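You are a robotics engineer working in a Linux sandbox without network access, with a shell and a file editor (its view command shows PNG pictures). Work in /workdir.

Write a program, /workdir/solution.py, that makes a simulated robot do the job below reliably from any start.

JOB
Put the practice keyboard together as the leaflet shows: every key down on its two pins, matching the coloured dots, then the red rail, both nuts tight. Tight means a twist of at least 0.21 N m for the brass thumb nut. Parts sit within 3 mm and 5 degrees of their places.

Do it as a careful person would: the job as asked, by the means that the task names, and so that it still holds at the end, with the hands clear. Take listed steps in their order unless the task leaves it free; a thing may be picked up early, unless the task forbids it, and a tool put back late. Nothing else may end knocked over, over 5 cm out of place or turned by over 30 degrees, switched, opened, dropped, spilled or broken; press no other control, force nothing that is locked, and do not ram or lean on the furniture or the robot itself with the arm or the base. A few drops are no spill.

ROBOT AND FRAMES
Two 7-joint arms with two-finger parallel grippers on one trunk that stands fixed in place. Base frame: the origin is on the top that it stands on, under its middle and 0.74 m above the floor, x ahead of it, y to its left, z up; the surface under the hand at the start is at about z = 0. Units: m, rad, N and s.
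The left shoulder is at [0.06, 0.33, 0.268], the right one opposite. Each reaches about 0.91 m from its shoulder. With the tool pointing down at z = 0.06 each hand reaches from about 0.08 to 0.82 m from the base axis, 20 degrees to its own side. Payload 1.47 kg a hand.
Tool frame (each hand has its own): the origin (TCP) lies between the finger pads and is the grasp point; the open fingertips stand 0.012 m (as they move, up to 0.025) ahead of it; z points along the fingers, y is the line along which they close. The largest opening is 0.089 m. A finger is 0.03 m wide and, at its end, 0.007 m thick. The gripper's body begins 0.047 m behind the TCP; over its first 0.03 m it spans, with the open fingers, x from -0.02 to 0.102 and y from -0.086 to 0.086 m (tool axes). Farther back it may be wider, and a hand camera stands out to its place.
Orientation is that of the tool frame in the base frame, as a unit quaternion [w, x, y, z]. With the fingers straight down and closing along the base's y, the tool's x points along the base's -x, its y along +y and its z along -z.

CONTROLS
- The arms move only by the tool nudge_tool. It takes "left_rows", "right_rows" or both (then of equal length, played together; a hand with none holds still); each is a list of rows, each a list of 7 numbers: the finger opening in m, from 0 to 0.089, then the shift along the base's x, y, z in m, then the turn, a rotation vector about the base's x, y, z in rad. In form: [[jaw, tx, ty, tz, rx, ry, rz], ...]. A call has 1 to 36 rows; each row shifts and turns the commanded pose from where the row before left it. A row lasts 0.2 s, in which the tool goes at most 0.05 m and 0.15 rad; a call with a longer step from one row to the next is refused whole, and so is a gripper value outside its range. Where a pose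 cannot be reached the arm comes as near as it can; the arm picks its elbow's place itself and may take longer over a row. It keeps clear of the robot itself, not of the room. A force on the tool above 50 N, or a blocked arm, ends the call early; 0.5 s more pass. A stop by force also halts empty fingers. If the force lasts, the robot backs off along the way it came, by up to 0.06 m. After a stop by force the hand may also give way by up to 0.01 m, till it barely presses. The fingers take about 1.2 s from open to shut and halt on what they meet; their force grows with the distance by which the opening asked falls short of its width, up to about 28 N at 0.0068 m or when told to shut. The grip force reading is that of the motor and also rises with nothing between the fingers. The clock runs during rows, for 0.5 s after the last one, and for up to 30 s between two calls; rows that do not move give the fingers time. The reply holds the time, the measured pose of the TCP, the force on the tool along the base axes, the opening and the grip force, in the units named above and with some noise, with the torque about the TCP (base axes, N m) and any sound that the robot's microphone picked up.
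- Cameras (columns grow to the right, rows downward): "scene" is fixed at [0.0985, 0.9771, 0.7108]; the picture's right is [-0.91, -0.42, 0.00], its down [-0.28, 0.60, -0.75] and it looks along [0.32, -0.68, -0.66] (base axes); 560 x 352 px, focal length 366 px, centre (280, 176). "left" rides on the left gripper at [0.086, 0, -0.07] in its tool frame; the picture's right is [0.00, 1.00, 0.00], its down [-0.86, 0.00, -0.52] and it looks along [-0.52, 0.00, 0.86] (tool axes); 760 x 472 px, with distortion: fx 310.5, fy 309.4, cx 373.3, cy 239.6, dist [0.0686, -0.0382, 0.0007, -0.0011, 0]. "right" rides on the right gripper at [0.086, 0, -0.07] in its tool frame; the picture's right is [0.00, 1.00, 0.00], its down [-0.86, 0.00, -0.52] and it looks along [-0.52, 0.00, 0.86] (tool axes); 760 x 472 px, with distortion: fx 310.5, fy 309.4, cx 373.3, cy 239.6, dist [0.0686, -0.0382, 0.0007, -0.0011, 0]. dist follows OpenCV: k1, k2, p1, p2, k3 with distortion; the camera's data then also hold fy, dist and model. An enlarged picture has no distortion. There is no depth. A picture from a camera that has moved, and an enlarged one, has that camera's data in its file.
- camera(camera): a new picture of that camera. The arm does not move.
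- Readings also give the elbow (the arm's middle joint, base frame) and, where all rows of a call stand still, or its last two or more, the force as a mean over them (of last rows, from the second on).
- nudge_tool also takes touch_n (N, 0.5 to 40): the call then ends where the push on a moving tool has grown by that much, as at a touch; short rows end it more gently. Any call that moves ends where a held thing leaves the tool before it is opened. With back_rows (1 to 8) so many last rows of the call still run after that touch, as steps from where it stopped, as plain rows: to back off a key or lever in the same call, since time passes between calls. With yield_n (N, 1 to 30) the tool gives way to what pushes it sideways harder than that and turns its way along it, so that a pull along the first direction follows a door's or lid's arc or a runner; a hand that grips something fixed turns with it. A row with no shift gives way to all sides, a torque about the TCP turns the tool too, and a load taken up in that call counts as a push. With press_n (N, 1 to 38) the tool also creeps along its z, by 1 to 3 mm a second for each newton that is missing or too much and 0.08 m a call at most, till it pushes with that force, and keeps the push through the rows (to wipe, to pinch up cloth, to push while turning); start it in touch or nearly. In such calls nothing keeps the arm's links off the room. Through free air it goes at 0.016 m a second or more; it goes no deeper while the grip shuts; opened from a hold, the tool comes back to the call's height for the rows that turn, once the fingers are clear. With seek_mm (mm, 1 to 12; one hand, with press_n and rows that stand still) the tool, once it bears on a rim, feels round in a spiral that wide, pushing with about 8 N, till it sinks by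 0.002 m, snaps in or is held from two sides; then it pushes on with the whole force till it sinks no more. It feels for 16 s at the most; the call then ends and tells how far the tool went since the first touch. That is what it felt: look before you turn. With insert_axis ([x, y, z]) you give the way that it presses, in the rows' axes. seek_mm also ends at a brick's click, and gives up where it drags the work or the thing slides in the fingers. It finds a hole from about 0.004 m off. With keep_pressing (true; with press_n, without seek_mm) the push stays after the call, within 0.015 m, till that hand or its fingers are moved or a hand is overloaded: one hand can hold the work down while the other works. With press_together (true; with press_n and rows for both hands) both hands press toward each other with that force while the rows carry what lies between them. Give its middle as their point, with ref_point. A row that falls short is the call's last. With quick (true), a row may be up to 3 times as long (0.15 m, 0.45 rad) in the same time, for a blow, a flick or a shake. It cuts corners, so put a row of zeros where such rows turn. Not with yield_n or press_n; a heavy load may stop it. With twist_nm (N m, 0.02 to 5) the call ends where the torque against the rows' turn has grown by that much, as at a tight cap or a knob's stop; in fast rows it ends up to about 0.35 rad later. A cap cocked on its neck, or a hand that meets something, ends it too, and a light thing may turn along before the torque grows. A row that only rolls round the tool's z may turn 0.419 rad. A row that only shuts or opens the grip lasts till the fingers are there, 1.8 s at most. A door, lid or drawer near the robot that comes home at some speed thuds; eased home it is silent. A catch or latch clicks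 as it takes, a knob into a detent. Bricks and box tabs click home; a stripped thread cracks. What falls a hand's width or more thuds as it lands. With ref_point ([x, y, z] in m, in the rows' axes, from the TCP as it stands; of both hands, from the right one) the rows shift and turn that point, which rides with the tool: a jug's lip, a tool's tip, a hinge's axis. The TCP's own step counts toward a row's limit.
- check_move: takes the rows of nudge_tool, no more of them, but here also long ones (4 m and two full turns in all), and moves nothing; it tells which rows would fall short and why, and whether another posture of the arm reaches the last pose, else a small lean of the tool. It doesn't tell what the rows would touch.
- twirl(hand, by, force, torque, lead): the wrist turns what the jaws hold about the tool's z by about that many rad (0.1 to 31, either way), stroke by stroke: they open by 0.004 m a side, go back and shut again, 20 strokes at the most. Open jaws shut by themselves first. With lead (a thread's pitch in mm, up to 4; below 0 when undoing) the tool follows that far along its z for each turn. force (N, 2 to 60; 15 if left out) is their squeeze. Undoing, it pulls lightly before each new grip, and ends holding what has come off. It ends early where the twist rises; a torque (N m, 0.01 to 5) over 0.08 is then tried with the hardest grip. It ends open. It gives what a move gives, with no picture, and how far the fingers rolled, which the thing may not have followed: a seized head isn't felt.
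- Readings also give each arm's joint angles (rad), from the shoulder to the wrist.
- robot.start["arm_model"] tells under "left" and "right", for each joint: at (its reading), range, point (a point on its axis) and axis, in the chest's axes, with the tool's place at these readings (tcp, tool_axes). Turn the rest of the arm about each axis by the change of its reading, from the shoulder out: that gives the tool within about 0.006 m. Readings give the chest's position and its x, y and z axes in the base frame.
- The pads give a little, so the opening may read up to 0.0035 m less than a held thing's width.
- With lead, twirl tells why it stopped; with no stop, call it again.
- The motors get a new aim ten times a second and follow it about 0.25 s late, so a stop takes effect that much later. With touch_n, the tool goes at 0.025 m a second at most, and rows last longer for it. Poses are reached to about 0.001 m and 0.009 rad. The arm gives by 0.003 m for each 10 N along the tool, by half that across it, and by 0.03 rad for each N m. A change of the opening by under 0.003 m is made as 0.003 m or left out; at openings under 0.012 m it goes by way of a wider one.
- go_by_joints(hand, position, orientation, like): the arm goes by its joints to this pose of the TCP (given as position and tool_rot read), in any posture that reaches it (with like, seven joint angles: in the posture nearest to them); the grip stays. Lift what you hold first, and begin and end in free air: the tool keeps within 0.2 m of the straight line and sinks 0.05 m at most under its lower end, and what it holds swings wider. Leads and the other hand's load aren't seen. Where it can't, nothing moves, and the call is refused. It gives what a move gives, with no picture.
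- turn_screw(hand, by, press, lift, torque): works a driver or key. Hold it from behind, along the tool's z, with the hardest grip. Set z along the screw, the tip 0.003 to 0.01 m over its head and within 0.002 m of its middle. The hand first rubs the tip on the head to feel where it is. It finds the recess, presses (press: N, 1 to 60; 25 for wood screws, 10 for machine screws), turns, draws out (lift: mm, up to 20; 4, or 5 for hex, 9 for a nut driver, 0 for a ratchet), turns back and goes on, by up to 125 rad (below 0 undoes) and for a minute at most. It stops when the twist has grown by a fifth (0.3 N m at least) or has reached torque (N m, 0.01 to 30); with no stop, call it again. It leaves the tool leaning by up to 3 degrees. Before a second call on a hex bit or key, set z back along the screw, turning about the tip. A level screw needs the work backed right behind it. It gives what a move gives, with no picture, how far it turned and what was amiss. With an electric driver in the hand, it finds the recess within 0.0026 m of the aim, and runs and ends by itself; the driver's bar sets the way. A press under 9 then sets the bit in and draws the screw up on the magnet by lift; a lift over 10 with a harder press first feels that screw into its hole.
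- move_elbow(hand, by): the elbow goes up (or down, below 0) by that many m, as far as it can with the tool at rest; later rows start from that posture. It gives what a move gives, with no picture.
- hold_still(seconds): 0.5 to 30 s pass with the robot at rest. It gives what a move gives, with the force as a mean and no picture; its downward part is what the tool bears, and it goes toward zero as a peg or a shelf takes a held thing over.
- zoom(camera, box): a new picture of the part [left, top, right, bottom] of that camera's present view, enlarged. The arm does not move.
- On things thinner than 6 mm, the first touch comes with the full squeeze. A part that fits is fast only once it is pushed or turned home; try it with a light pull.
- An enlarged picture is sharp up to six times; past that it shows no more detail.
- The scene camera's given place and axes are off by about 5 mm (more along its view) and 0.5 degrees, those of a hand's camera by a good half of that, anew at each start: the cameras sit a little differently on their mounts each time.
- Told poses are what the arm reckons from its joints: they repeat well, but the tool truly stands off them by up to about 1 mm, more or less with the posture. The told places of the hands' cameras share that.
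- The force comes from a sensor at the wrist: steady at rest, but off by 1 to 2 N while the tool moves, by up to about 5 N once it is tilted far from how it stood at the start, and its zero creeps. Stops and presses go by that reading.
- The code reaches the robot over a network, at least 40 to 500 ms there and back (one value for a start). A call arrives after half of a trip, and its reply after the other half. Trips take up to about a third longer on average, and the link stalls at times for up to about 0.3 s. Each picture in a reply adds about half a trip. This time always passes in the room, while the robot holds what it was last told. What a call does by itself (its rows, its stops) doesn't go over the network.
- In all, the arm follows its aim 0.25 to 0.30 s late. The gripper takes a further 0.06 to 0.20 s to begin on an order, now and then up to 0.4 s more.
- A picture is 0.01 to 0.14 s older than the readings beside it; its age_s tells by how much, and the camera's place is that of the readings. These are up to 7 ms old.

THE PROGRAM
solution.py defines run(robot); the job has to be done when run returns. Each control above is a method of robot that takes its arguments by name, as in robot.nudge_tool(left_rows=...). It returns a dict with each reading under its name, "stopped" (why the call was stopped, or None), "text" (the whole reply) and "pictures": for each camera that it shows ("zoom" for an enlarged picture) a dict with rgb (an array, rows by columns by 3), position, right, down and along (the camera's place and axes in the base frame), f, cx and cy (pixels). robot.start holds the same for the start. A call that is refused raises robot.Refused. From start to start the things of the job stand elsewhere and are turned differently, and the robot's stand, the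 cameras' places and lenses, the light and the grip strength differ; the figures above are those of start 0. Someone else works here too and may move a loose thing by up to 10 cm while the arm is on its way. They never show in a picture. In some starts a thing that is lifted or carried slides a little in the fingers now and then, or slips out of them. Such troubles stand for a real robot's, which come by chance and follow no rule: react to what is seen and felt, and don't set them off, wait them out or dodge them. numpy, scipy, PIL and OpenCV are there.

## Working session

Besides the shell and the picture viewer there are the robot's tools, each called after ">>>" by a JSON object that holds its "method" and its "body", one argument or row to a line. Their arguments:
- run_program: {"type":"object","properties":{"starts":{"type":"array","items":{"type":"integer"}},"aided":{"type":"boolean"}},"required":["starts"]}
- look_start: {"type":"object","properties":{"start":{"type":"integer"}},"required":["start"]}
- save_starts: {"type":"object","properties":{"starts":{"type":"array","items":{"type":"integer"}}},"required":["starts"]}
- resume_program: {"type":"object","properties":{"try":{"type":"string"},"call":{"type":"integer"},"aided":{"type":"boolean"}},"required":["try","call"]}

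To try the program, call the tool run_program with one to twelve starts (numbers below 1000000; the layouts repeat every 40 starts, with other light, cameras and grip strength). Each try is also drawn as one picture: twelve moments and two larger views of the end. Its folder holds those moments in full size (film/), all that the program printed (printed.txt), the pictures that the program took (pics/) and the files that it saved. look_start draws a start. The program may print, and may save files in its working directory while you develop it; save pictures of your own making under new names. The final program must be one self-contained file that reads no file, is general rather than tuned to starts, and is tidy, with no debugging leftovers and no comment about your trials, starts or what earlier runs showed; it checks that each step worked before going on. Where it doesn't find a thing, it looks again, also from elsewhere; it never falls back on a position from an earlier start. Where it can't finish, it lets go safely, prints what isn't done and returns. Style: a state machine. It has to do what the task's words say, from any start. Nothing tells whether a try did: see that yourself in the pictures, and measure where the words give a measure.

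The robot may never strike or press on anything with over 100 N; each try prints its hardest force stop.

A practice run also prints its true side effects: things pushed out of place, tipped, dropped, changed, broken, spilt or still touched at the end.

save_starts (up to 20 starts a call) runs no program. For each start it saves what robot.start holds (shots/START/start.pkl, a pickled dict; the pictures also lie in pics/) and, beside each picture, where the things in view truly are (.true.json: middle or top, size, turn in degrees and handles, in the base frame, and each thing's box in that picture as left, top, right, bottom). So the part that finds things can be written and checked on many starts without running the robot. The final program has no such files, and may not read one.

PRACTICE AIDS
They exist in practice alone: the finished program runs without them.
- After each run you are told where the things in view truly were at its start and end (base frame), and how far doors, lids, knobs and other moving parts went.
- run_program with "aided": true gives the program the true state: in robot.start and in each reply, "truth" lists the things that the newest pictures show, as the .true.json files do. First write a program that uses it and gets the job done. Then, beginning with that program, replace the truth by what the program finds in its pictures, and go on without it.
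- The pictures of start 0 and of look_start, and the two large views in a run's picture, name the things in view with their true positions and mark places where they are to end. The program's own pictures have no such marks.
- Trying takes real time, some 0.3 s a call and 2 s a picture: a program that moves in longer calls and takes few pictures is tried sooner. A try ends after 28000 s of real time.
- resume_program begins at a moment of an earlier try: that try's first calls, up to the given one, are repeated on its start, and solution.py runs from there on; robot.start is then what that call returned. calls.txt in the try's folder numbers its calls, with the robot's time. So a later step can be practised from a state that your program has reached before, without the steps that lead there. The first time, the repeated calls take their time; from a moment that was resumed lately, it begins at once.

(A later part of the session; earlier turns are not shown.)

>>> {"method": "run_program", "body": {
  "starts": [47,55,56,40,62,63,64,65,67,68,70,71],
  "aided": true
}}

```text
start 47: the program ran to its end; ended at 1327 s after 572 calls; force stops 0; side effects: none; picture: runs/036_start47/film.png
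truly, at the start (base frame, m): key frame middle [0.381, -0.098, 0.042], turned -91.0 degrees; white c key middle [0.41, -0.39, 0.011], turned -91.0 degrees; white d key middle [0.385, 0.121, 0.011], turned -91.0 degrees; white e key middle [0.42, -0.265, 0.011], turned -89.0 degrees; white f key middle [0.384, -0.518, 0.011], turned 80.0 degrees; white g key middle [0.39, 0.044, 0.011], turned -90.0 degrees; white a key middle [0.39, -0.35, 0.011], turned -90.0 degrees; white b key middle [0.331, 0.309, 0.011], turned 89.0 degrees; white top c key middle [0.386, 0.232, 0.011], turned -100.0 degrees; black key middle [0.416, 0.087, 0.017], turned -90.0 degrees; black key middle [0.399, 0.167, 0.017], turned -93.0 degrees; black key middle [0.371, 0.395, 0.017], turned -98.0 degrees; black key middle [0.412, -0.31, 0.017], turned -92.0 degrees; black key middle [0.444, -0.436, 0.017], turned -92.0 degrees; key stop rail middle [0.127, 0.128, 0.007], turned 77.0 degrees; brass thumb nut middle [0.183, -0.171, 0.008], turned -148.0 degrees
truly, at the end (base frame, m): key frame middle [0.381, -0.098, 0.042], turned -91.0 degrees; white c key middle [0.388, -0.015, 0.042], turned -91.0 degrees; white d key middle [0.387, -0.039, 0.042], turned -91.0 degrees; white e key middle [0.387, -0.063, 0.042], turned -91.0 degrees; white f key middle [0.386, -0.086, 0.042], turned -91.0 degrees; white g key middle [0.386, -0.109, 0.042], turned -91.0 degrees; white a key middle [0.386, -0.133, 0.042], turned -91.0 degrees; white b key middle [0.385, -0.156, 0.042], turned -91.0 degrees; white top c key middle [0.385, -0.18, 0.042], turned -91.0 degrees; black key middle [0.412, -0.094, 0.048], turned -91.0 degrees; black key middle [0.411, -0.121, 0.048], turned -91.0 degrees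; black key middle [0.41, -0.149, 0.048], turned -91.0 degrees; black key middle [0.412, -0.026, 0.048], turned -91.0 degrees; black key middle [0.412, -0.054, 0.048], turned -91.0 degrees; key stop rail middle [0.46, -0.099, 0.064], turned 89.0 degrees; brass thumb nut middle [0.459, -0.203, 0.079], turned 151.0 degrees
fitted 16 {'orie': 1, 'cali': 1, 'surv': 1, 'choo': 17, 'loca': 16, 'gras': 16, 'carr': 16, 'lowe': 16, 'rele': 16, 'insp': 16, 'tigh': 2, 'fini': 1} grip 28.9 real 2312 cpu 98

start 55: the program ran to its end; ended at 1381 s after 598 calls; force stops 0; side effects: none; picture: runs/036_start55/film.png
truly, at the start (base frame, m): key frame middle [0.448, 0.134, 0.042], turned -91.0 degrees; white c key middle [0.361, -0.145, 0.011], turned -90.0 degrees; white d key middle [0.313, 0.382, 0.011], turned -91.0 degrees; white e key middle [0.387, -0.014, 0.011], turned -88.0 degrees; white f key middle [0.471, -0.258, 0.011], turned -90.0 degrees; white g key middle [0.392, 0.297, 0.011], turned -91.0 degrees; white a key middle [0.357, -0.093, 0.011], turned -91.0 degrees; white b key middle [0.371, 0.554, 0.011], turned -88.0 degrees; white top c key middle [0.381, 0.497, 0.011], turned -84.0 degrees; black key middle [0.422, 0.342, 0.017], turned -90.0 degrees; black key middle [0.4, 0.437, 0.017], turned -84.0 degrees; black key middle [0.366, 0.638, 0.017], turned -100.0 degrees; black key middle [0.416, -0.057, 0.017], turned -90.0 degrees; black key middle [0.483, -0.19, 0.017], turned -86.0 degrees; key stop rail middle [0.255, 0.145, 0.007], turned -88.0 degrees; brass thumb nut middle [0.165, 0.104, 0.008], turned 39.0 degrees
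truly, at the end (base frame, m): key frame middle [0.448, 0.134, 0.042], turned -91.0 degrees; white c key middle [0.456, 0.216, 0.042], turned -91.0 degrees; white d key middle [0.455, 0.192, 0.042], turned -91.0 degrees; white e key middle [0.455, 0.169, 0.042], turned -91.0 degrees; white f key middle [0.454, 0.146, 0.042], turned -91.0 degrees; white g key middle [0.453, 0.122, 0.042], turned -92.0 degrees; white a key middle [0.452, 0.099, 0.042], turned -91.0 degrees; white b key middle [0.452, 0.075, 0.042], turned -91.0 degrees; white top c key middle [0.452, 0.052, 0.042], turned -91.0 degrees; black key middle [0.48, 0.206, 0.048], turned -91.0 degrees; black key middle [0.479, 0.178, 0.048], turned -91.0 degrees; black key middle [0.478, 0.11, 0.048], turned -91.0 degrees; black key middle [0.478, 0.136, 0.048], turned -92.0 degrees; black key middle [0.477, 0.083, 0.048], turned -91.0 degrees; key stop rail middle [0.527, 0.132, 0.064], turned -91.0 degrees; brass thumb nut middle [0.531, 0.236, 0.079], turned 29.0 degrees
fitted 16 {'orie': 1, 'cali': 1, 'surv': 1, 'choo': 20, 'loca': 19, 'gras': 18, 'carr': 16, 'lowe': 16, 'rele': 16, 'insp': 16, 'tigh': 2, 'fini': 1} grip 28.7 real 2415 cpu 104

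start 56: the program ran to its end; ended at 1723 s after 796 calls; force stops 0; side effects: none; picture: runs/036_start56/film.png
truly, at the start (base frame, m): key frame middle [0.414, 0.094, 0.042], turned -86.0 degrees; white c key middle [0.472, -0.22, 0.011], turned -94.0 degrees; white d key middle [0.39, 0.33, 0.011], turned -90.0 degrees; white e key middle [0.411, -0.076, 0.011], turned 91.0 degrees; white f key middle [0.433, -0.285, 0.011], turned -92.0 degrees; white g key middle [0.209, 0.427, 0.011], turned -96.0 degrees; white a key middle [0.481, -0.159, 0.011], turned -85.0 degrees; white b key middle [0.369, 0.5, 0.011], turned -90.0 degrees; white top c key middle [0.161, 0.16, 0.011], turned -2.0 degrees; black key middle [0.383, 0.252, 0.017], turned -90.0 degrees; black key middle [0.416, 0.365, 0.017], turned -88.0 degrees; black key middle [0.383, 0.583, 0.017], turned -87.0 degrees; black key middle [0.218, -0.188, 0.017], turned -15.0 degrees; black key middle [0.522, -0.365, 0.017], turned 77.0 degrees; key stop rail middle [0.224, 0.099, 0.007], turned -87.0 degrees; brass thumb nut middle [0.224, 0.282, 0.008], turned -68.0 degrees
truly, at the end (base frame, m): key frame middle [0.414, 0.094, 0.042], turned -86.0 degrees; white c key middle [0.415, 0.177, 0.042], turned -86.0 degrees; white d key middle [0.416, 0.153, 0.042], turned -86.0 degrees; white e key middle [0.418, 0.13, 0.042], turned -86.0 degrees; white f key middle [0.419, 0.106, 0.042], turned -87.0 degrees; white g key middle [0.421, 0.083, 0.042], turned -86.0 degrees; white a key middle [0.422, 0.059, 0.042], turned -86.0 degrees; white b key middle [0.423, 0.036, 0.042], turned -86.0 degrees; white top c key middle [0.425, 0.012, 0.042], turned -86.0 degrees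; black key middle [0.444, 0.099, 0.048], turned -86.0 degrees; black key middle [0.44, 0.169, 0.048], turned -86.0 degrees; black key middle [0.442, 0.14, 0.048], turned -86.0 degrees; black key middle [0.446, 0.073, 0.048], turned -86.0 degrees; black key middle [0.449, 0.046, 0.048], turned -86.0 degrees; key stop rail middle [0.493, 0.099, 0.064], turned -86.0 degrees; brass thumb nut middle [0.501, -0.005, 0.079], turned -28.0 degrees
fitted 16 {'orie': 1, 'cali': 1, 'surv': 1, 'choo': 28, 'loca': 20, 'gras': 22, 'carr': 22, 'lowe': 19, 'rele': 16, 'insp': 16, 'reco': 4, 'shif': 5, 'hunt': 4, 'tigh': 2, 'fini': 1} grip 24.8 real 3004 cpu 194

start 40: the program ran to its end; ended at 513 s after 288 calls; force stops 0; side effects: none; picture: runs/036_start40/film.png
truly, at the start (base frame, m): key frame middle [0.411, 0.094, 0.042], turned -94.0 degrees; white c key middle [0.483, -0.362, 0.011], turned 99.0 degrees; white d key middle [0.375, 0.323, 0.011], turned -89.0 degrees; white e key middle [0.382, -0.067, 0.011], turned -90.0 degrees; white f key middle [0.42, -0.282, 0.011], turned -88.0 degrees; white g key middle [0.39, 0.244, 0.011], turned -90.0 degrees; white a key middle [0.386, -0.165, 0.011], turned -91.0 degrees; white b key middle [0.302, 0.547, 0.011], turned -115.0 degrees; white top c key middle [0.39, 0.425, 0.011], turned -90.0 degrees; black key middle [0.398, 0.278, 0.017], turned -91.0 degrees; black key middle [0.367, 0.373, 0.017], turned -92.0 degrees; black key middle [0.416, 0.458, 0.017], turned -90.0 degrees; black key middle [0.462, -0.109, 0.017], turned -89.0 degrees; black key middle [0.188, -0.209, 0.017], turned 94.0 degrees; key stop rail middle [0.177, 0.101, 0.007], turned 88.0 degrees; brass thumb nut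 middle [0.133, 0.146, 0.008], turned -93.0 degrees
truly, at the end (base frame, m): key frame middle [0.411, 0.094, 0.042], turned -94.0 degrees; white c key middle [0.422, 0.176, 0.042], turned -94.0 degrees; white d key middle [0.42, 0.152, 0.042], turned -94.0 degrees; white e key middle [0.419, 0.128, 0.042], turned -94.0 degrees; white f key middle [0.418, 0.105, 0.042], turned -94.0 degrees; white g key middle [0.416, 0.081, 0.042], turned -94.0 degrees; white a key middle [0.415, 0.058, 0.042], turned -93.0 degrees; white b key middle [0.271, -0.056, 0.011], turned -94.0 degrees; white top c key middle [0.39, 0.425, 0.011], turned -90.0 degrees; black key middle [0.398, 0.278, 0.017], turned -91.0 degrees; black key middle [0.367, 0.373, 0.017], turned -92.0 degrees; black key middle [0.416, 0.458, 0.017], turned -90.0 degrees; black key middle [0.462, -0.109, 0.017], turned -89.0 degrees; black key middle [0.188, -0.209, 0.017], turned 94.0 degrees; key stop rail middle [0.177, 0.101, 0.007], turned 88.0 degrees; brass thumb nut middle [0.133, 0.146, 0.008], turned -93.0 degrees
Not done: white key B
Not done: white key top C
Not done: black key 1
Not done: black key 2
Not done: black key 3
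Not done: black key 4
Not done: black key 5
Not done: red rail
Not done: thumb nut 1
Not done: thumb nut 2
fitted 6 {'orie': 1, 'cali': 1, 'surv': 1, 'choo': 7, 'loca': 7, 'gras': 7, 'carr': 7, 'lowe': 6, 'rele': 6, 'insp': 6, 'reco': 14, 'fini': 1, 'shif': 1} grip 20.7 real 694 cpu 52

start 62: the program ran to its end; ended at 1384 s after 635 calls; force stops 0; side effects: none; picture: runs/036_start62/film.png
truly, at the start (base frame, m): key frame middle [0.421, -0.064, 0.042], turned -92.0 degrees; white c key middle [0.414, -0.344, 0.011], turned -89.0 degrees; white d key middle [0.39, 0.18, 0.011], turned -90.0 degrees; white e key middle [0.39, -0.214, 0.011], turned -90.0 degrees; white f key middle [0.429, -0.483, 0.011], turned -95.0 degrees; white g key middle [0.39, 0.094, 0.011], turned -90.0 degrees; white a key middle [0.402, -0.3, 0.011], turned -92.0 degrees; white b key middle [0.319, 0.335, 0.011], turned 86.0 degrees; white top c key middle [0.39, 0.263, 0.011], turned -91.0 degrees; black key middle [0.393, 0.139, 0.017], turned -93.0 degrees; black key middle [0.411, 0.222, 0.017], turned -88.0 degrees; black key middle [0.22, 0.402, 0.017], turned -93.0 degrees; black key middle [0.423, -0.259, 0.017], turned -91.0 degrees; black key middle [0.418, -0.412, 0.017], turned -80.0 degrees; key stop rail middle [0.19, -0.092, 0.007], turned -88.0 degrees; brass thumb nut middle [0.221, 0.165, 0.008], turned 163.0 degrees
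truly, at the end (base frame, m): key frame middle [0.421, -0.064, 0.042], turned -92.0 degrees; white c key middle [0.43, 0.018, 0.042], turned -92.0 degrees; white d key middle [0.429, -0.005, 0.042], turned -92.0 degrees; white e key middle [0.428, -0.029, 0.042], turned -92.0 degrees; white f key middle [0.428, -0.053, 0.042], turned -92.0 degrees; white g key middle [0.427, -0.076, 0.042], turned -92.0 degrees; white a key middle [0.426, -0.1, 0.042], turned -92.0 degrees; white b key middle [0.425, -0.123, 0.042], turned -92.0 degrees; white top c key middle [0.424, -0.146, 0.042], turned -92.0 degrees; black key middle [0.455, 0.008, 0.048], turned -92.0 degrees; black key middle [0.452, -0.089, 0.048], turned -92.0 degrees; black key middle [0.45, -0.116, 0.048], turned -93.0 degrees; black key middle [0.453, -0.021, 0.048], turned -92.0 degrees; black key middle [0.453, -0.062, 0.048], turned -92.0 degrees; key stop rail middle [0.501, -0.066, 0.064], turned -92.0 degrees; brass thumb nut middle [0.505, 0.037, 0.079], turned 134.0 degrees
fitted 16 {'orie': 1, 'cali': 1, 'surv': 1, 'choo': 21, 'loca': 18, 'gras': 19, 'carr': 17, 'lowe': 16, 'rele': 16, 'insp': 16, 'reco': 1, 'hunt': 1, 'hand': 1, 'shif': 2, 'tigh': 2, 'fini': 1} grip 28.8 real 2380 cpu 123

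start 63: the program ran to its end; ended at 1463 s after 644 calls; force stops 0; side effects: none; picture: runs/036_start63/film.png
truly, at the start (base frame, m): key frame middle [0.43, -0.007, 0.042], turned -90.0 degrees; white c key middle [0.383, -0.299, 0.011], turned -91.0 degrees; white d key middle [0.38, 0.231, 0.011], turned -94.0 degrees; white e key middle [0.426, -0.153, 0.011], turned -92.0 degrees; white f key middle [0.345, -0.445, 0.011], turned -91.0 degrees; white g key middle [0.39, 0.142, 0.011], turned -91.0 degrees; white a key middle [0.446, -0.249, 0.011], turned -91.0 degrees; white b key middle [0.317, 0.397, 0.011], turned -85.0 degrees; white top c key middle [0.183, 0.204, 0.011], turned 7.0 degrees; black key middle [0.416, 0.187, 0.017], turned -90.0 degrees; black key middle [0.416, 0.273, 0.017], turned -90.0 degrees; black key middle [0.314, 0.496, 0.017], turned -98.0 degrees; black key middle [0.433, -0.207, 0.017], turned -94.0 degrees; black key middle [0.416, -0.382, 0.017], turned -83.0 degrees; key stop rail middle [0.139, -0.144, 0.007], turned -75.0 degrees; brass thumb nut middle [0.421, 0.333, 0.008], turned 44.0 degrees
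truly, at the end (base frame, m): key frame middle [0.43, -0.007, 0.042], turned -90.0 degrees; white c key middle [0.436, 0.075, 0.042], turned -90.0 degrees; white d key middle [0.436, 0.051, 0.042], turned -90.0 degrees; white e key middle [0.436, 0.029, 0.042], turned -90.0 degrees; white f key middle [0.436, 0.005, 0.042], turned -90.0 degrees; white g key middle [0.435, -0.019, 0.042], turned -90.0 degrees; white a key middle [0.436, -0.042, 0.042], turned -90.0 degrees; white b key middle [0.436, -0.066, 0.042], turned -90.0 degrees; white top c key middle [0.436, -0.089, 0.042], turned -90.0 degrees; black key middle [0.461, 0.066, 0.048], turned -90.0 degrees; black key middle [0.462, 0.038, 0.048], turned -90.0 degrees; black key middle [0.46, -0.057, 0.048], turned -90.0 degrees; black key middle [0.461, -0.003, 0.048], turned -90.0 degrees; black key middle [0.461, -0.031, 0.048], turned -90.0 degrees; key stop rail middle [0.511, -0.006, 0.064], turned 90.0 degrees; brass thumb nut middle [0.51, 0.097, 0.079], turned 12.0 degrees
fitted 16 {'orie': 1, 'cali': 1, 'surv': 1, 'choo': 22, 'loca': 21, 'gras': 20, 'carr': 16, 'lowe': 16, 'rele': 16, 'insp': 16, 'shif': 2, 'tigh': 2, 'fini': 1} grip 28.6 real 2424 cpu 101

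start 64: the program ran to its end; ended at 1401 s after 1124 calls; force stops 0; side effects: none; picture: runs/036_start64/film.png
truly, at the start (base frame, m): key frame middle [0.419, 0.086, 0.042], turned -89.0 degrees; white c key middle [0.409, -0.212, 0.011], turned -90.0 degrees; white d key middle [0.339, 0.33, 0.011], turned -93.0 degrees; white e key middle [0.348, -0.068, 0.011], turned -90.0 degrees; white f key middle [0.478, -0.366, 0.011], turned 104.0 degrees; white g key middle [0.386, 0.244, 0.011], turned -87.0 degrees; white a key middle [0.482, -0.154, 0.011], turned -90.0 degrees; white b key middle [0.332, 0.495, 0.011], turned -87.0 degrees; white top c key middle [0.331, 0.416, 0.011], turned -92.0 degrees; black key middle [0.416, 0.287, 0.017], turned -90.0 degrees; black key middle [0.416, 0.373, 0.017], turned -90.0 degrees; black key middle [0.383, 0.587, 0.017], turned 104.0 degrees; black key middle [0.435, -0.103, 0.017], turned 88.0 degrees; black key middle [0.402, -0.301, 0.017], turned -90.0 degrees; key stop rail middle [0.156, 0.119, 0.007], turned 91.0 degrees; brass thumb nut middle [0.21, 0.267, 0.008], turned 101.0 degrees
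truly, at the end (base frame, m): key frame middle [0.419, 0.086, 0.042], turned -89.0 degrees; white c key middle [0.422, 0.169, 0.042], turned -89.0 degrees; white d key middle [0.424, 0.145, 0.042], turned -89.0 degrees; white e key middle [0.424, 0.122, 0.042], turned -89.0 degrees; white f key middle [0.424, 0.098, 0.042], turned -89.0 degrees; white g key middle [0.423, 0.074, 0.042], turned -89.0 degrees; white a key middle [0.425, 0.051, 0.042], turned -89.0 degrees; white b key middle [0.425, 0.027, 0.042], turned -89.0 degrees; white top c key middle [0.425, 0.004, 0.042], turned -89.0 degrees; black key middle [0.448, 0.159, 0.048], turned -89.0 degrees; black key middle [0.449, 0.132, 0.048], turned -89.0 degrees; black key middle [0.449, 0.09, 0.048], turned -89.0 degrees; black key middle [0.451, 0.036, 0.048], turned -89.0 degrees; black key middle [0.45, 0.063, 0.048], turned -89.0 degrees; key stop rail middle [0.499, 0.087, 0.064], turned 91.0 degrees; brass thumb nut middle [0.497, 0.192, 0.079], turned 153.0 degrees
Not done: thumb nut 2
fitted 15 {'orie': 1, 'cali': 1, 'surv': 1, 'choo': 31, 'loca': 29, 'gras': 17, 'carr': 15, 'lowe': 15, 'rele': 15, 'insp': 15, 'tigh': 1, 'reco': 3, 'fini': 1} grip 28.8 real 2095 cpu 134

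start 65: the program ran to its end; ended at 484 s after 294 calls; force stops 0; side effects: none; picture: runs/036_start65/film.png
truly, at the start (base frame, m): key frame middle [0.398, -0.113, 0.042], turned -91.0 degrees; white c key middle [0.511, -0.353, 0.011], turned -90.0 degrees; white d key middle [0.39, 0.13, 0.011], turned -90.0 degrees; white e key middle [0.456, -0.264, 0.011], turned -94.0 degrees; white f key middle [0.404, -0.487, 0.011], turned -96.0 degrees; white g key middle [0.1, 0.12, 0.011], turned -111.0 degrees; white a key middle [0.322, -0.573, 0.011], turned -78.0 degrees; white b key middle [0.322, 0.362, 0.011], turned 74.0 degrees; white top c key middle [0.375, 0.213, 0.011], turned -92.0 degrees; black key middle [0.412, 0.064, 0.017], turned 82.0 degrees; black key middle [0.409, 0.167, 0.017], turned -92.0 degrees; black key middle [0.401, 0.264, 0.017], turned -88.0 degrees; black key middle [0.393, -0.318, 0.017], turned -91.0 degrees; black key middle [0.434, -0.405, 0.017], turned -97.0 degrees; key stop rail middle [0.202, -0.113, 0.007], turned -95.0 degrees; brass thumb nut middle [0.129, 0.018, 0.008], turned 48.0 degrees
truly, at the end (base frame, m): key frame middle [0.398, -0.113, 0.042], turned -91.0 degrees; white c key middle [0.405, -0.031, 0.042], turned -91.0 degrees; white d key middle [0.405, -0.054, 0.042], turned -91.0 degrees; white e key middle [0.405, -0.078, 0.042], turned -91.0 degrees; white f key middle [0.27, -0.515, 0.011], turned 89.0 degrees; white g key middle [0.1, 0.12, 0.011], turned -111.0 degrees; white a key middle [0.322, -0.573, 0.011], turned -78.0 degrees; white b key middle [0.322, 0.362, 0.011], turned 74.0 degrees; white top c key middle [0.375, 0.213, 0.011], turned -92.0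 degrees; black key middle [0.412, 0.064, 0.017], turned 82.0 degrees; black key middle [0.409, 0.167, 0.017], turned -92.0 degrees; black key middle [0.401, 0.264, 0.017], turned -88.0 degrees; black key middle [0.393, -0.318, 0.017], turned -91.0 degrees; black key middle [0.434, -0.405, 0.017], turned -97.0 degrees; key stop rail middle [0.202, -0.113, 0.007], turned -95.0 degrees; brass thumb nut middle [0.129, 0.018, 0.008], turned 48.0 degrees
Not done: white key F
Not done: white key G
Not done: white key A
Not done: white key B
Not done: white key top C
Not done: black key 1
Not done: black key 2
Not done: black key 3
Not done: black key 4
Not done: black key 5
Not done: red rail
Not done: thumb nut 1
Not done: thumb nut 2
fitted 3 {'orie': 1, 'cali': 1, 'surv': 1, 'choo': 8, 'loca': 6, 'gras': 6, 'carr': 7, 'reco': 16, 'hunt': 2, 'shif': 2, 'lowe': 4, 'rele': 3, 'insp': 3, 'fini': 1} grip 28.6 real 682 cpu 63

start 67: the program ran to its end; ended at 1279 s after 603 calls; force stops 0; side effects: none; picture: runs/036_start67/film.png
truly, at the start (base frame, m): key frame middle [0.445, 0.094, 0.042], turned -88.0 degrees; white c key middle [0.4, -0.19, 0.011], turned -91.0 degrees; white d key middle [0.384, 0.314, 0.011], turned -89.0 degrees; white e key middle [0.401, -0.075, 0.011], turned -80.0 degrees; white f key middle [0.392, -0.277, 0.011], turned -91.0 degrees; white g key middle [0.39, 0.244, 0.011], turned -90.0 degrees; white a key middle [0.382, -0.144, 0.011], turned -88.0 degrees; white b key middle [0.378, 0.541, 0.011], turned 93.0 degrees; white top c key middle [0.39, 0.409, 0.011], turned -89.0 degrees; black key middle [0.404, 0.275, 0.017], turned 89.0 degrees; black key middle [0.405, 0.366, 0.017], turned -93.0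 degrees; black key middle [0.377, 0.475, 0.017], turned -101.0 degrees; black key middle [0.364, -0.342, 0.017], turned -87.0 degrees; black key middle [0.415, -0.241, 0.017], turned -90.0 degrees; key stop rail middle [0.17, 0.126, 0.007], turned -83.0 degrees; brass thumb nut middle [0.254, 0.178, 0.008], turned -160.0 degrees
truly, at the end (base frame, m): key frame middle [0.445, 0.094, 0.042], turned -88.0 degrees; white c key middle [0.447, 0.177, 0.042], turned -87.0 degrees; white d key middle [0.448, 0.153, 0.042], turned -88.0 degrees; white e key middle [0.449, 0.129, 0.042], turned -88.0 degrees; white f key middle [0.45, 0.106, 0.042], turned -88.0 degrees; white g key middle [0.451, 0.082, 0.042], turned -88.0 degrees; white a key middle [0.453, 0.059, 0.042], turned -88.0 degrees; white b key middle [0.454, 0.036, 0.042], turned -87.0 degrees; white top c key middle [0.454, 0.012, 0.042], turned -88.0 degrees; black key middle [0.475, 0.099, 0.048], turned -87.0 degrees; black key middle [0.473, 0.168, 0.048], turned -88.0 degrees; black key middle [0.473, 0.14, 0.048], turned -88.0 degrees; black key middle [0.478, 0.045, 0.048], turned -87.0 degrees; black key middle [0.476, 0.072, 0.048], turned -88.0 degrees; key stop rail middle [0.525, 0.098, 0.064], turned -87.0 degrees; brass thumb nut middle [0.53, -0.006, 0.079], turned 114.0 degrees
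fitted 16 {'orie': 1, 'cali': 1, 'surv': 1, 'choo': 20, 'loca': 19, 'gras': 18, 'carr': 16, 'lowe': 16, 'rele': 16, 'insp': 16, 'shif': 1, 'tigh': 2, 'fini': 1} grip 28.7 real 2242 cpu 111

start 68: the program ran to its end; ended at 2544 s after 1589 calls; force stops 0; side effects: none; picture: runs/036_start68/film.png
truly, at the start (base frame, m): key frame middle [0.44, -0.016, 0.042], turned -92.0 degrees; white c key middle [0.4, -0.298, 0.011], turned -88.0 degrees; white d key middle [0.36, 0.211, 0.011], turned -90.0 degrees; white e key middle [0.39, -0.164, 0.011], turned -90.0 degrees; white f key middle [0.461, -0.403, 0.011], turned 92.0 degrees; white g key middle [0.191, 0.347, 0.011], turned -177.0 degrees; white a key middle [0.39, -0.25, 0.011], turned -90.0 degrees; white b key middle [0.387, 0.404, 0.011], turned -96.0 degrees; white top c key middle [0.385, 0.333, 0.011], turned -94.0 degrees; black key middle [0.33, 0.168, 0.017], turned 86.0 degrees; black key middle [0.416, 0.25, 0.017], turned -91.0 degrees; black key middle [0.405, 0.491, 0.017], turned -96.0 degrees; black key middle [0.42, -0.205, 0.017], turned -95.0 degrees; black key middle [0.401, -0.356, 0.017], turned -86.0 degrees; key stop rail middle [0.176, -0.04, 0.007], turned -84.0 degrees; brass thumb nut middle [0.172, 0.17, 0.008], turned 58.0 degrees
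truly, at the end (base frame, m): 
Not done: thumb nut 2
fitted 15 {'orie': 1, 'cali': 1, 'surv': 15, 'choo': 65, 'loca': 33, 'gras': 25, 'carr': 21, 'lowe': 16, 'rele': 15, 'insp': 15, 'shif': 4, 'reco': 6, 'hunt': 15, 'hand': 1, 'tigh': 1, 'fini': 1} grip 28.6 real 3807 cpu 321

start 70: the program ran to its end; ended at 917 s after 442 calls; force stops 0; side effects: none; picture: runs/036_start70/film.png
truly, at the start (base frame, m): key frame middle [0.434, -0.012, 0.042], turned -94.0 degrees; white c key middle [0.407, -0.303, 0.011], turned -90.0 degrees; white d key middle [0.361, 0.207, 0.011], turned -83.0 degrees; white e key middle [0.377, -0.168, 0.011], turned -90.0 degrees; white f key middle [0.408, -0.398, 0.011], turned -90.0 degrees; white g key middle [0.374, 0.146, 0.011], turned -93.0 degrees; white a key middle [0.379, -0.249, 0.011], turned -91.0 degrees; white b key middle [0.316, 0.447, 0.011], turned 93.0 degrees; white top c key middle [0.325, 0.317, 0.011], turned -87.0 degrees; black key middle [0.118, 0.115, 0.017], turned -21.0 degrees; black key middle [0.407, 0.262, 0.017], turned -92.0 degrees; black key middle [0.403, 0.393, 0.017], turned -90.0 degrees; black key middle [0.416, -0.207, 0.017], turned -90.0 degrees; black key middle [0.396, -0.354, 0.017], turned -85.0 degrees; key stop rail middle [0.205, -0.05, 0.007], turned -90.0 degrees; brass thumb nut middle [0.184, 0.255, 0.008], turned -174.0 degrees
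truly, at the end (base frame, m): key frame middle [0.434, -0.012, 0.042], turned -94.0 degrees; white c key middle [0.445, 0.07, 0.042], turned -94.0 degrees; white d key middle [0.444, 0.046, 0.042], turned -94.0 degrees; white e key middle [0.442, 0.023, 0.042], turned -94.0 degrees; white f key middle [0.44, 0.0, 0.042], turned -94.0 degrees; white g key middle [0.439, -0.024, 0.042], turned -94.0 degrees; white a key middle [0.438, -0.048, 0.042], turned -94.0 degrees; white b key middle [0.436, -0.071, 0.042], turned -94.0 degrees; white top c key middle [0.435, -0.094, 0.042], turned -94.0 degrees; black key middle [0.118, 0.115, 0.017], turned -21.0 degrees; black key middle [0.468, 0.059, 0.048], turned -94.0 degrees; black key middle [0.468, 0.031, 0.048], turned -94.0 degrees; black key middle [0.465, -0.011, 0.048], turned -94.0 degrees; black key middle [0.379, -0.19, 0.017], turned -94.0 degrees; key stop rail middle [0.205, -0.05, 0.007], turned -90.0 degrees; brass thumb nut middle [0.184, 0.255, 0.008], turned -174.0 degrees
Not done: black key 4
Not done: black key 5
Not done: red rail
Not done: thumb nut 1
Not done: thumb nut 2
fitted 11 {'orie': 1, 'cali': 1, 'surv': 1, 'choo': 16, 'loca': 14, 'gras': 14, 'carr': 14, 'reco': 16, 'hunt': 2, 'lowe': 11, 'rele': 11, 'insp': 11, 'fini': 1, 'shif': 1} grip 28.7 real 1080 cpu 94

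start 71: the program ran to its end; ended at 1423 s after 638 calls; force stops 0; side effects: none; picture: runs/036_start71/film.png
truly, at the start (base frame, m): key frame middle [0.441, -0.016, 0.042], turned -93.0 degrees; white c key middle [0.373, -0.293, 0.011], turned -89.0 degrees; white d key middle [0.39, 0.23, 0.011], turned -90.0 degrees; white e key middle [0.39, -0.164, 0.011], turned -90.0 degrees; white f key middle [0.39, -0.384, 0.011], turned -90.0 degrees; white g key middle [0.383, 0.144, 0.011], turned -89.0 degrees; white a key middle [0.367, -0.242, 0.011], turned -91.0 degrees; white b key middle [0.392, 0.404, 0.011], turned -90.0 degrees; white top c key middle [0.372, 0.484, 0.011], turned -107.0 degrees; black key middle [0.409, 0.186, 0.017], turned -93.0 degrees; black key middle [0.277, 0.312, 0.017], turned -82.0 degrees; black key middle [0.409, 0.367, 0.017], turned -88.0 degrees; black key middle [0.415, -0.207, 0.017], turned -90.0 degrees; black key middle [0.354, -0.345, 0.017], turned -87.0 degrees; key stop rail middle [0.173, 0.139, 0.007], turned -73.0 degrees; brass thumb nut middle [0.151, -0.13, 0.008], turned 62.0 degrees
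truly, at the end (base frame, m): key frame middle [0.441, -0.015, 0.042], turned -93.0 degrees; white c key middle [0.45, 0.066, 0.042], turned -93.0 degrees; white d key middle [0.449, 0.043, 0.042], turned -93.0 degrees; white e key middle [0.448, 0.02, 0.042], turned -93.0 degrees; white f key middle [0.447, -0.004, 0.042], turned -93.0 degrees; white g key middle [0.446, -0.027, 0.042], turned -93.0 degrees; white a key middle [0.444, -0.05, 0.042], turned -92.0 degrees; white b key middle [0.444, -0.074, 0.042], turned -93.0 degrees; white top c key middle [0.443, -0.097, 0.042], turned -92.0 degrees; black key middle [0.475, 0.056, 0.048], turned -93.0 degrees; black key middle [0.469, -0.067, 0.048], turned -92.0 degrees; black key middle [0.473, 0.028, 0.048], turned -93.0 degrees; black key middle [0.473, -0.013, 0.048], turned -92.0 degrees; black key middle [0.472, -0.04, 0.048], turned -92.0 degrees; key stop rail middle [0.521, -0.019, 0.064], turned -93.0 degrees; brass thumb nut middle [0.526, 0.085, 0.079], turned 119.0 degrees
fitted 16 {'orie': 1, 'cali': 1, 'surv': 1, 'choo': 20, 'loca': 17, 'gras': 18, 'carr': 17, 'lowe': 16, 'rele': 16, 'insp': 16, 'reco': 1, 'hunt': 1, 'hand': 1, 'shif': 1, 'tigh': 2, 'fini': 1} grip 25.8 real 2323 cpu 97
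```

```bash
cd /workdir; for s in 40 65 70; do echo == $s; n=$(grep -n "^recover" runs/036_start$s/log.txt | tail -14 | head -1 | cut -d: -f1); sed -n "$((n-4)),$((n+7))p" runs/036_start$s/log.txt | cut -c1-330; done
```

```text
== 40
    p65 fit B [-0.6 0.2 -0.1 | -0 1 -1] sh 1.00 e 1.00 n 90 col 0.68
    F [-0.5  0.   0.5] [-0.04 -0.13  0.  ] w 0.012 held [0.0 0.0 0.0 | 0 0 0]  CARRY
carry call 201 t 398.1 white key B left elbow z 0.561 [-0.  -0.  -0.6  2.7  0.   0.4  2.1]
      ! REFUSED go_by_joints it found no way there; nothing moved
recover call 207 t 415.4 white key B left elbow z 0.4989 [ 2.5  0.8 -2.6  2.2  0.4  1.7 -3.1]
      ! REFUSED go_by_joints it found no way there; nothing moved
recover call 212 t 420.6 white key B left elbow z 0.499 [ 2.4  0.8 -2.6  2.2  0.4  1.7 -3.1]
      ! REFUSED go_by_joints it found no way there; nothing moved
recover call 217 t 425.7 white key B left elbow z 0.4969 [ 2.4  0.8 -2.6  2.2  0.4  1.7 -3.1]
      ! REFUSED go_by_joints it found no way there; nothing moved
recover call 222 t 430.8 white key B left elbow z 0.4981 [ 2.5  0.8 -2.6  2.2  0.4  1.7 -3.1]
      ! REFUSED go_by_joints it found no way there; nothing moved
== 65
    p64 fit F [-0.1 0.2 0.1 | 0 -1 -1] sh 0.97 e 0.75 n 88 col 0.68
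    F [0.1 0.4 0.9] [-0.07 -0.18  0.01] w 0.0119 held [0.0 0.0 0.0 | 0 0 0]  CARRY
carry call 208 t 391.5 white key F right elbow z 0.4871 [-1.6  0.7  1.2  2.3 -0.9  0.8 -2.8]
      ! REFUSED go_by_joints it found no way there; nothing moved
recover call 213 t 399.0 white key F right elbow z 0.5009 [-1.9  0.8  2.6  2.2 -0.4  1.7 -2.1]
      ! REFUSED go_by_joints it found no way there; nothing moved
recover call 218 t 403.1 white key F right elbow z 0.5 [-1.9  0.8  2.6  2.2 -0.4  1.7 -2. ]
      ! REFUSED go_by_joints it found no way there; nothing moved
recover call 223 t 407.2 white key F right elbow z 0.5011 [-1.9  0.8  2.6  2.2 -0.4  1.7 -2.1]
      ! REFUSED go_by_joints it found no way there; nothing moved
recover call 228 t 411.3 white key F right elbow z 0.5 [-1.9  0.8  2.6  2.2 -0.4  1.7 -2.1]
      ! REFUSED go_by_joints it found no way there; nothing moved
== 70
    p107 fit black [0.4 -0.3 0.0 | 0 -0 4] sh 0.98 e 1.00 n 90 col 0.98
    F [ 0.3  0.  -0.1] [ 0.03 -0.11  0.01] w 0.0117 held [0.0 0.0 0.0 | 0 0 0]  CARRY
carry call 358 t 800.8 black key 4 right elbow z 0.5481 [ 1.6 -0.3 -1.8  2.6 -0.5  0.5 -2.9]
      ! REFUSED go_by_joints it found no way there; nothing moved
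recover call 363 t 810.0 black key 4 right elbow z 0.4961 [ 2.4  0.8 -2.6  2.2  0.4  1.7 -2.9]
      ! REFUSED go_by_joints it found no way there; nothing moved
recover call 368 t 816.1 black key 4 right elbow z 0.4979 [ 2.4  0.8 -2.6  2.2  0.4  1.7 -2.9]
      ! REFUSED go_by_joints it found no way there; nothing moved
recover call 373 t 822.3 black key 4 right elbow z 0.4971 [ 2.4  0.8 -2.6  2.2  0.4  1.7 -2.9]
      ! REFUSED go_by_joints it found no way there; nothing moved
recover call 378 t 828.4 black key 4 right elbow z 0.4979 [ 2.4  0.8 -2.6  2.2  0.4  1.7 -2.9]
      ! REFUSED go_by_joints it found no way there; nothing moved
```

```bash
cd /workdir && awk '/thumb nut 2/{f=1} f' runs/036_start64/log.txt | head -30 | cut -c1-240; echo ======;  awk '/thumb nut 2/{f=1} f' runs/036_start68/log.txt | head -70 | cut -c1-220
```

```text
locate call 464 t 990.4 thumb nut 2 right elbow z 0.5389 [-0.2 -0.6 -0.6  2.  -0.3  1.6 -2.5]
      ! 465 nudge_tool stopped in row 27 (left hand): the arm was blocked (arm near the other arm) ['right hand out of reach, approached as far as the arm can: row 27 (row 27: the arm would meet the other arm; short by 0.027 m and 0.017 rad
    p118 detect nut 
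      ~ check right hand would fall short: row 2, 3 (row 2: the arm would meet the other arm; short by 0.079 m and 0.122 rad; another posture of the arm reaches the last pose)
      ~ check right hand would fall short: row 2, 3 (row 2: the arm would meet the other arm; short by 0.079 m and 0.122 rad; another posture of the arm reaches the last pose)
      ~ check right hand would fall short: row 2, 3, 4, 5 (row 2: the arm would meet the other arm; short by 0.003 m and 0.0 rad; another posture of the arm reaches the last pose)
      ~ check right hand would fall short: row 2, 3, 4, 5 (row 2: the arm would meet the other arm; short by 0.003 m and 0.0 rad; another posture of the arm reaches the last pose)
      ~ check right hand would fall short: row 2, 3 (row 2: the arm would meet the other arm; short by 0.078 m and 0.122 rad; another posture of the arm reaches the last pose)
      ~ check right hand would fall short: row 2, 3 (row 2: the arm would meet the other arm; short by 0.078 m and 0.122 rad; another posture of the arm reaches the last pose)
      ~ check right hand would fall short: row 2, 3, 4, 5 (row 2: the arm would meet the other arm; short by 0.015 m and 0.035 rad; another posture of the arm reaches the last pose)
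      ~ check right hand would fall short: row 2, 3, 4, 5 (row 2: the arm would meet the other arm; short by 0.015 m and 0.035 rad; another posture of the arm reaches the last pose)
      ~ check right hand would fall short: row 1, 2 (row 1: the arm would meet the other arm; short by 0.069 m and 0.105 rad; another posture of the arm reaches the last pose)
      ~ check right hand would fall short: row 1, 2 (row 1: the arm would meet the other arm; short by 0.069 m and 0.105 rad; another posture of the arm reaches the last pose)
      ~ check right hand would fall short: row 2, 3 (row 2: the arm would meet the other arm; short by 0.077 m and 0.122 rad; another posture of the arm reaches the last pose)
      ~ check right hand would fall short: row 2, 3 (row 2: the arm would meet the other arm; short by 0.077 m and 0.122 rad; another posture of the arm reaches the last pose)
      ~ check right hand would fall short: row 11 (row 11: the arm would meet the other arm; short by 0.009 m and 0.0 rad; no clear posture reaches the last pose from here; it does wit
      ~ check right hand would fall short: row 11 (row 11: the arm would meet the other arm; short by 0.009 m and 0.0 rad; no clear posture reaches the last pose from here; it does wit
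      ~ check right hand would fall short: row 1, 2 (row 1: the arm would meet the other arm; short by 0.068 m and 0.105 rad; another posture of the arm reaches the last pose)
      ~ check right hand would fall short: row 1, 2 (row 1: the arm would meet the other arm; short by 0.068 m and 0.105 rad; another posture of the arm reaches the last pose)
      ~ check right hand would fall short: row 1, 2 (row 1: the arm would meet the other arm; short by 0.069 m and 0.105 rad; another posture of the arm reaches the last pose)
      ~ check right hand would fall short: row 1, 2 (row 1: the arm would meet the other arm; short by 0.069 m and 0.105 rad; another posture of the arm reaches the last pose)
      ~ check right hand would fall short: row 1, 2 (row 1: the arm would meet the other arm; short by 0.068 m and 0.105 rad; another posture of the arm reaches the last pose)
      ~ check right hand would fall short: row 1, 2 (row 1: the arm would meet the other arm; short by 0.068 m and 0.105 rad; another posture of the arm reaches the last pose)
      ~ check right hand would fall short: row 11 (row 11: the arm would meet the other arm; short by 0.012 m and 0.0 rad; no clear posture reaches the last pose from here; it does wit
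      ~ check right hand would fall short: row 11 (row 11: the arm would meet the other arm; short by 0.012 m and 0.0 rad; no clear posture reaches the last pose from here; it does wit
      ~ check right hand would fall short: row 2, 3, 5 (row 2: the arm would meet the other arm; short by 0.07 m and 0.244 rad; no clear posture reaches the last pose from here; it doe
      ~ check right hand would fall short: row 2, 3, 5 (row 2: the arm would meet the other arm; short by 0.07 m and 0.244 rad; no clear posture reaches the last pose from here; it doe
      ~ check right hand would fall short: row 2, 3, 4, 5 (row 2: the arm would meet the other arm; short by 0.041 m and 0.192 rad; no clear posture reaches the last pose from here; it
    plan nut right cost 3.19 open 0.0394 w 0.0274 along 0.000 roll 0 q 0 left 0  [ 72. 110.  30.] [-135.   -0.   -0.] 
grasp call 492 t 997.2 thumb nut 2 right elbow z 0.5481 [ 0.7  0.2  0.6  1.9 -0.1  1.2  0.4]
======
survey call 873 t 1575.2 thumb nut 2 left elbow z 0.5509 [-0.5 -0.5 -0.4  2.  -0.2  1.5 -2.7]
    nut 0.574 0.157 0 0.80 0.97
    missing {} astray []
choose call 894 t 1619.9 thumb nut 2 right elbow z 0.5579 [ 0.1 -0.3 -0.8  1.8  0.   1.7 -2.3]
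    plan nut left cost 1.99 open 0.0394 w 0.0274 along 0.000 roll 0 q 0 left 0  [572. 152.  32.] [-113.   30.    0.] SHIFT
locate call 896 t 1625.9 thumb nut 2 left elbow z 0.5491 [-0.4 -0.5 -0.4  2.  -0.2  1.6 -2.6]
    p173 detect nut 
    p174 detect nut 
choose call 900 t 1640.0 thumb nut 2 left elbow z 0.52 [ 0.8  0.4 -0.6  1.2 -0.   1.8  2.2]
hunt call 900 t 1640.0 thumb nut 2 left elbow z 0.52 [ 0.8  0.4 -0.6  1.2 -0.   1.8  2.2]
    p178 anyhow nut [437.  49.  34.] az -96 tilt 10 0.94 2
    missing {'nut': 1} astray []
choose call 908 t 1664.8 thumb nut 2 left elbow z 0.5451 [ 0.6  0.2 -0.3  1.7  0.2  1.4 -2.3]
survey call 908 t 1664.8 thumb nut 2 left elbow z 0.5451 [ 0.6  0.2 -0.3  1.7  0.2  1.4 -2.3]
    p188 anyhow nut [ 99. 258.   9.] az 155 tilt 17 0.79 89
    
    missing {'nut': 1} astray []
choose call 930 t 1701.8 thumb nut 2 right elbow z 0.5621 [ 0.3 -0.2 -1.   1.7  0.1  1.7 -2.4]
hunt call 930 t 1701.8 thumb nut 2 right elbow z 0.5621 [ 0.3 -0.2 -1.   1.7  0.1  1.7 -2.4]
      ! 932 nudge_tool  ['right hand out of reach, approached as far as the arm can: row 3 (row 3: the arm would meet the other arm; short by 0.034 m and 0.017 rad)'] [0.13 0.17 0.3 ]
      ~ miss right [143.8 -95.1 -1.9 | -6 11 -98] [ 0.7 -0.3  1. ]
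      ! 934 nudge_tool  ['right hand out of reach, approached as far as the arm can: row 1 (row 1: the arm would meet the other arm; short by 0.039 m and 0.052 rad)'] [0.13 0.17 0.3 ]
      ~ miss right [182.7 -93.6 -5.1 | 24 11 303] [ 0.9 -0.2  1.1]
    p192 anyhow nut [ 97. 260.  11.] az 144 tilt 158 0.87 202
      ~ joints [ 0.4 -0.6 -0.1  2.2 -0.1  1.6  1.6]
      ! 947 nudge_tool  ['right hand out of reach, approached as far as the arm can: row 34 (row 34: the arm would meet the other arm; short by 0.012 m and 0.017 rad)'] [0.18 0.2  0.19]
      ~ miss right [161.5 -95.2 -37.0 | 0 157 1] [ 0.5 -0.4  1.5]
      ! 949 nudge_tool  ['right hand out of reach, approached as far as the arm can: row 1 (row 1: the arm would meet the other arm; short by 0.04 m and 0.035 rad)'] [0.18 0.2  0.19]
      ~ miss right [172.6 -90.0 -39.2 | 18 159 120] [ 0.5 -0.5  1.2]
    p196 anyhow nut [ 97. 261.  10.] az 170 tilt 166 0.83 384
    missing {} astray ['nut']
choose call 950 t 1762.0 thumb nut 2 right elbow z 0.528 [ 0.5  0.4  0.9  1.8 -0.4  1.1 -2.1]
      ~ check right hand would fall short: row 13, 15, 16 (row 13: the arm would meet the other arm; short by 0.02 m and 0.07 rad; no clear posture reaches the last pose from here)
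      ~ check right hand would fall short: row 5, 6, 7, 8 (row 5: the arm would meet the other arm; short by 0.029 m and 0.105 rad; no clear posture reaches the last pose from here; it
      ~ joints [ 0.5 -0.6 -0.2  2.2 -0.1  1.6 -2.3]
      ~ check left hand would fall short: row 9 (row 9: the arm would meet the robot's body; short by 0.104 m and 0.0 rad; no clear posture reaches the last pose from here; it does wit
      ~ check right hand would fall short: row 11, 12, 13, 14 (row 11: joint 1 at its end (1 is at the shoulder); short by 0.095 m and 0.192 rad; no clear posture reaches the last pose
      ~ check right hand would fall short: row 14, 15, 16, 17 (row 14: joint 1, 7 at its end (1 is at the shoulder); short by 0.138 m and 0.209 rad; no clear posture reaches the last p
      ~ check right hand would fall short: row 9, 10, 11, 12 (row 9: the arm would meet the other arm; short by 0.033 m and 0.07 rad; no clear posture reaches the last pose from here; 
      ~ check right hand would fall short: row 14, 15, 16, 17 (row 14: joint 1, 7 at its end (1 is at the shoulder); short by 0.138 m and 0.209 rad; no clear posture reaches the last p
      ~ check right hand would fall short: row 13, 14, 15, 16, 17 (row 13: joint 1, 7 at its end (1 is at the shoulder); short by 0.005 m and 0.0 rad; no clear posture reaches the last
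      ~ check right hand would fall short: row 15, 16, 17, 18 (row 15: the arm would meet the other arm; short by 0.063 m and 0.035 rad; no clear posture reaches the last pose from her
      ~ check right hand would fall short: row 14, 15, 16, 17 (row 14: joint 1, 7 at its end (1 is at the shoulder); short by 0.138 m and 0.209 rad; no clear posture reaches the last p
      ~ check right hand would fall short: row 13, 14, 15, 16, 17 (row 13: joint 1, 7 at its end (1 is at the shoulder); short by 0.008 m and 0.017 rad; no clear posture reaches the la
      ~ check right hand would fall short: row 14, 15, 16, 17 (row 14: the arm would meet the other arm; short by 0.009 m and 0.017 rad; no clear posture reaches the last pose from her
      ~ check right hand would fall short: row 15, 16, 17, 18 (row 15: the arm would meet the other arm; short by 0.066 m and 0.035 rad; no clear posture reaches the last pose from her
      ~ check left hand would fall short: row 8, 9 (row 8: the arm would meet the robot's body; short by 0.023 m and 0.0 rad; no clear posture reaches the last pose from here; it does 
      ~ check right hand would fall short: row 15, 16, 17, 18 (row 15: the arm would meet the other arm; short by 0.069 m and 0.035 rad; no clear posture reaches the last pose from her
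      ~ check left hand would fall short: row 8, 9 (row 8: the arm would meet the robot's body; short by 0.023 m and 0.0 rad; no clear posture reaches the last pose from here; it does 
      ~ check right hand would fall short: row 9, 10, 11, 12 (row 9: the arm would meet the other arm; short by 0.023 m and 0.052 rad; no clear posture reaches the last pose from here;
      ~ check right hand would fall short: row 14, 15, 16, 17 (row 14: joint 1, 7 at its end (1 is at the shoulder); short by 0.138 m and 0.209 rad; no clear posture reaches the last p
      ~ check left hand would fall short: row 8, 9 (row 8: the arm would meet the robot's body; short by 0.023 m and 0.0 rad; no clear posture reaches the last pose from here; it does 
      ~ check right hand would fall short: row 15, 16, 17, 18 (row 15: joint 1 at its end (1 is at the shoulder); short by 0.118 m and 0.07 rad; no clear posture reaches the last pose 
      ~ check right hand would fall short: row 9, 10, 11, 12 (row 9: the arm would meet the other arm; short by 0.023 m and 0.052 rad; no clear posture reaches the last pose from here;
      ~ check right hand would fall short: row 12, 13, 14, 15 (row 12: the arm would meet the other arm; short by 0.103 m and 0.07 rad; no clear posture reaches the last pose from here
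      ~ check right hand would fall short: row 14, 15, 16, 17 (row 14: the arm would meet the other arm; short by 0.103 m and 0.105 rad; no clear posture reaches the last pose from her
      ~ check right hand would fall short: row 14, 15, 16, 17 (row 14: joint 1, 7 at its end (1 is at the shoulder); short by 0.138 m and 0.209 rad; no clear posture reaches the last p
      ~ check right hand would fall short: row 10, 11, 12, 13, 14 (row 10: the arm would meet the other arm; short by 0.009 m and 0.017 rad; no clear posture reaches the last pose from
      ~ check right hand would fall short: row 13, 14, 15, 16, 17 (row 13: joint 1, 7 at its end (1 is at the shoulder); short by 0.005 m and 0.0 rad; no clear posture reaches the last
      ~ check right hand would fall short: row 15, 16, 17, 18 (row 15: the arm would meet the other arm; short by 0.023 m and 0.035 rad; no clear posture reaches the last pose from her
      ~ check right hand would fall short: row 12, 13, 14, 15 (row 12: the arm would meet the other arm; short by 0.105 m and 0.07 rad; no clear posture reaches the last pose from here
      ~ check right hand would fall short: row 9, 10, 11, 12 (row 9: the arm would meet the other arm; short by 0.023 m and 0.052 rad; no clear posture reaches the last pose from here;
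      ~ check right hand would fall short: row 15, 16, 17, 18 (row 15: joint 1, 7 at its end (1 is at the shoulder); short by 0.122 m and 0.07 rad; no clear posture reaches the last po
      ~ check right hand would fall short: row 15, 16, 17, 18 (row 15: the arm would meet the other arm; short by 0.063 m and 0.035 rad; no clear posture reaches the last pose from her
      ~ check right hand would fall short: row 9, 10, 11, 12 (row 9: the arm would meet the other arm; short by 0.063 m and 0.07 rad; no clear posture reaches the last pose from here)
      ~ check right hand would fall short: row 14, 15, 16, 17 (row 14: joint 1, 7 at its end (1 is at the shoulder); short by 0.138 m and 0.209 rad; no clear posture reaches the last p
      ~ check right hand would fall short: row 12, 13, 14, 15 (row 12: the arm would meet the other arm; short by 0.107 m and 0.07 rad; no clear posture reaches the last pose from here
      ~ check right hand would fall short: row 12, 13, 14, 15 (row 12: the arm would meet the other arm; short by 0.103 m and 0.07 rad; no clear posture reaches the last pose from here
      ~ check right hand would fall short: row 14, 15, 16, 17 (row 14: joint 1 at its end (1 is at the shoulder); short by 0.062 m and 0.105 rad; no clear posture reaches the last pose
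      ~ check right hand would fall short: row 13, 14, 15, 16, 17 (row 13: joint 1, 7 at its end (1 is at the shoulder); short by 0.008 m and 0.017 rad; no clear posture reaches the la
```

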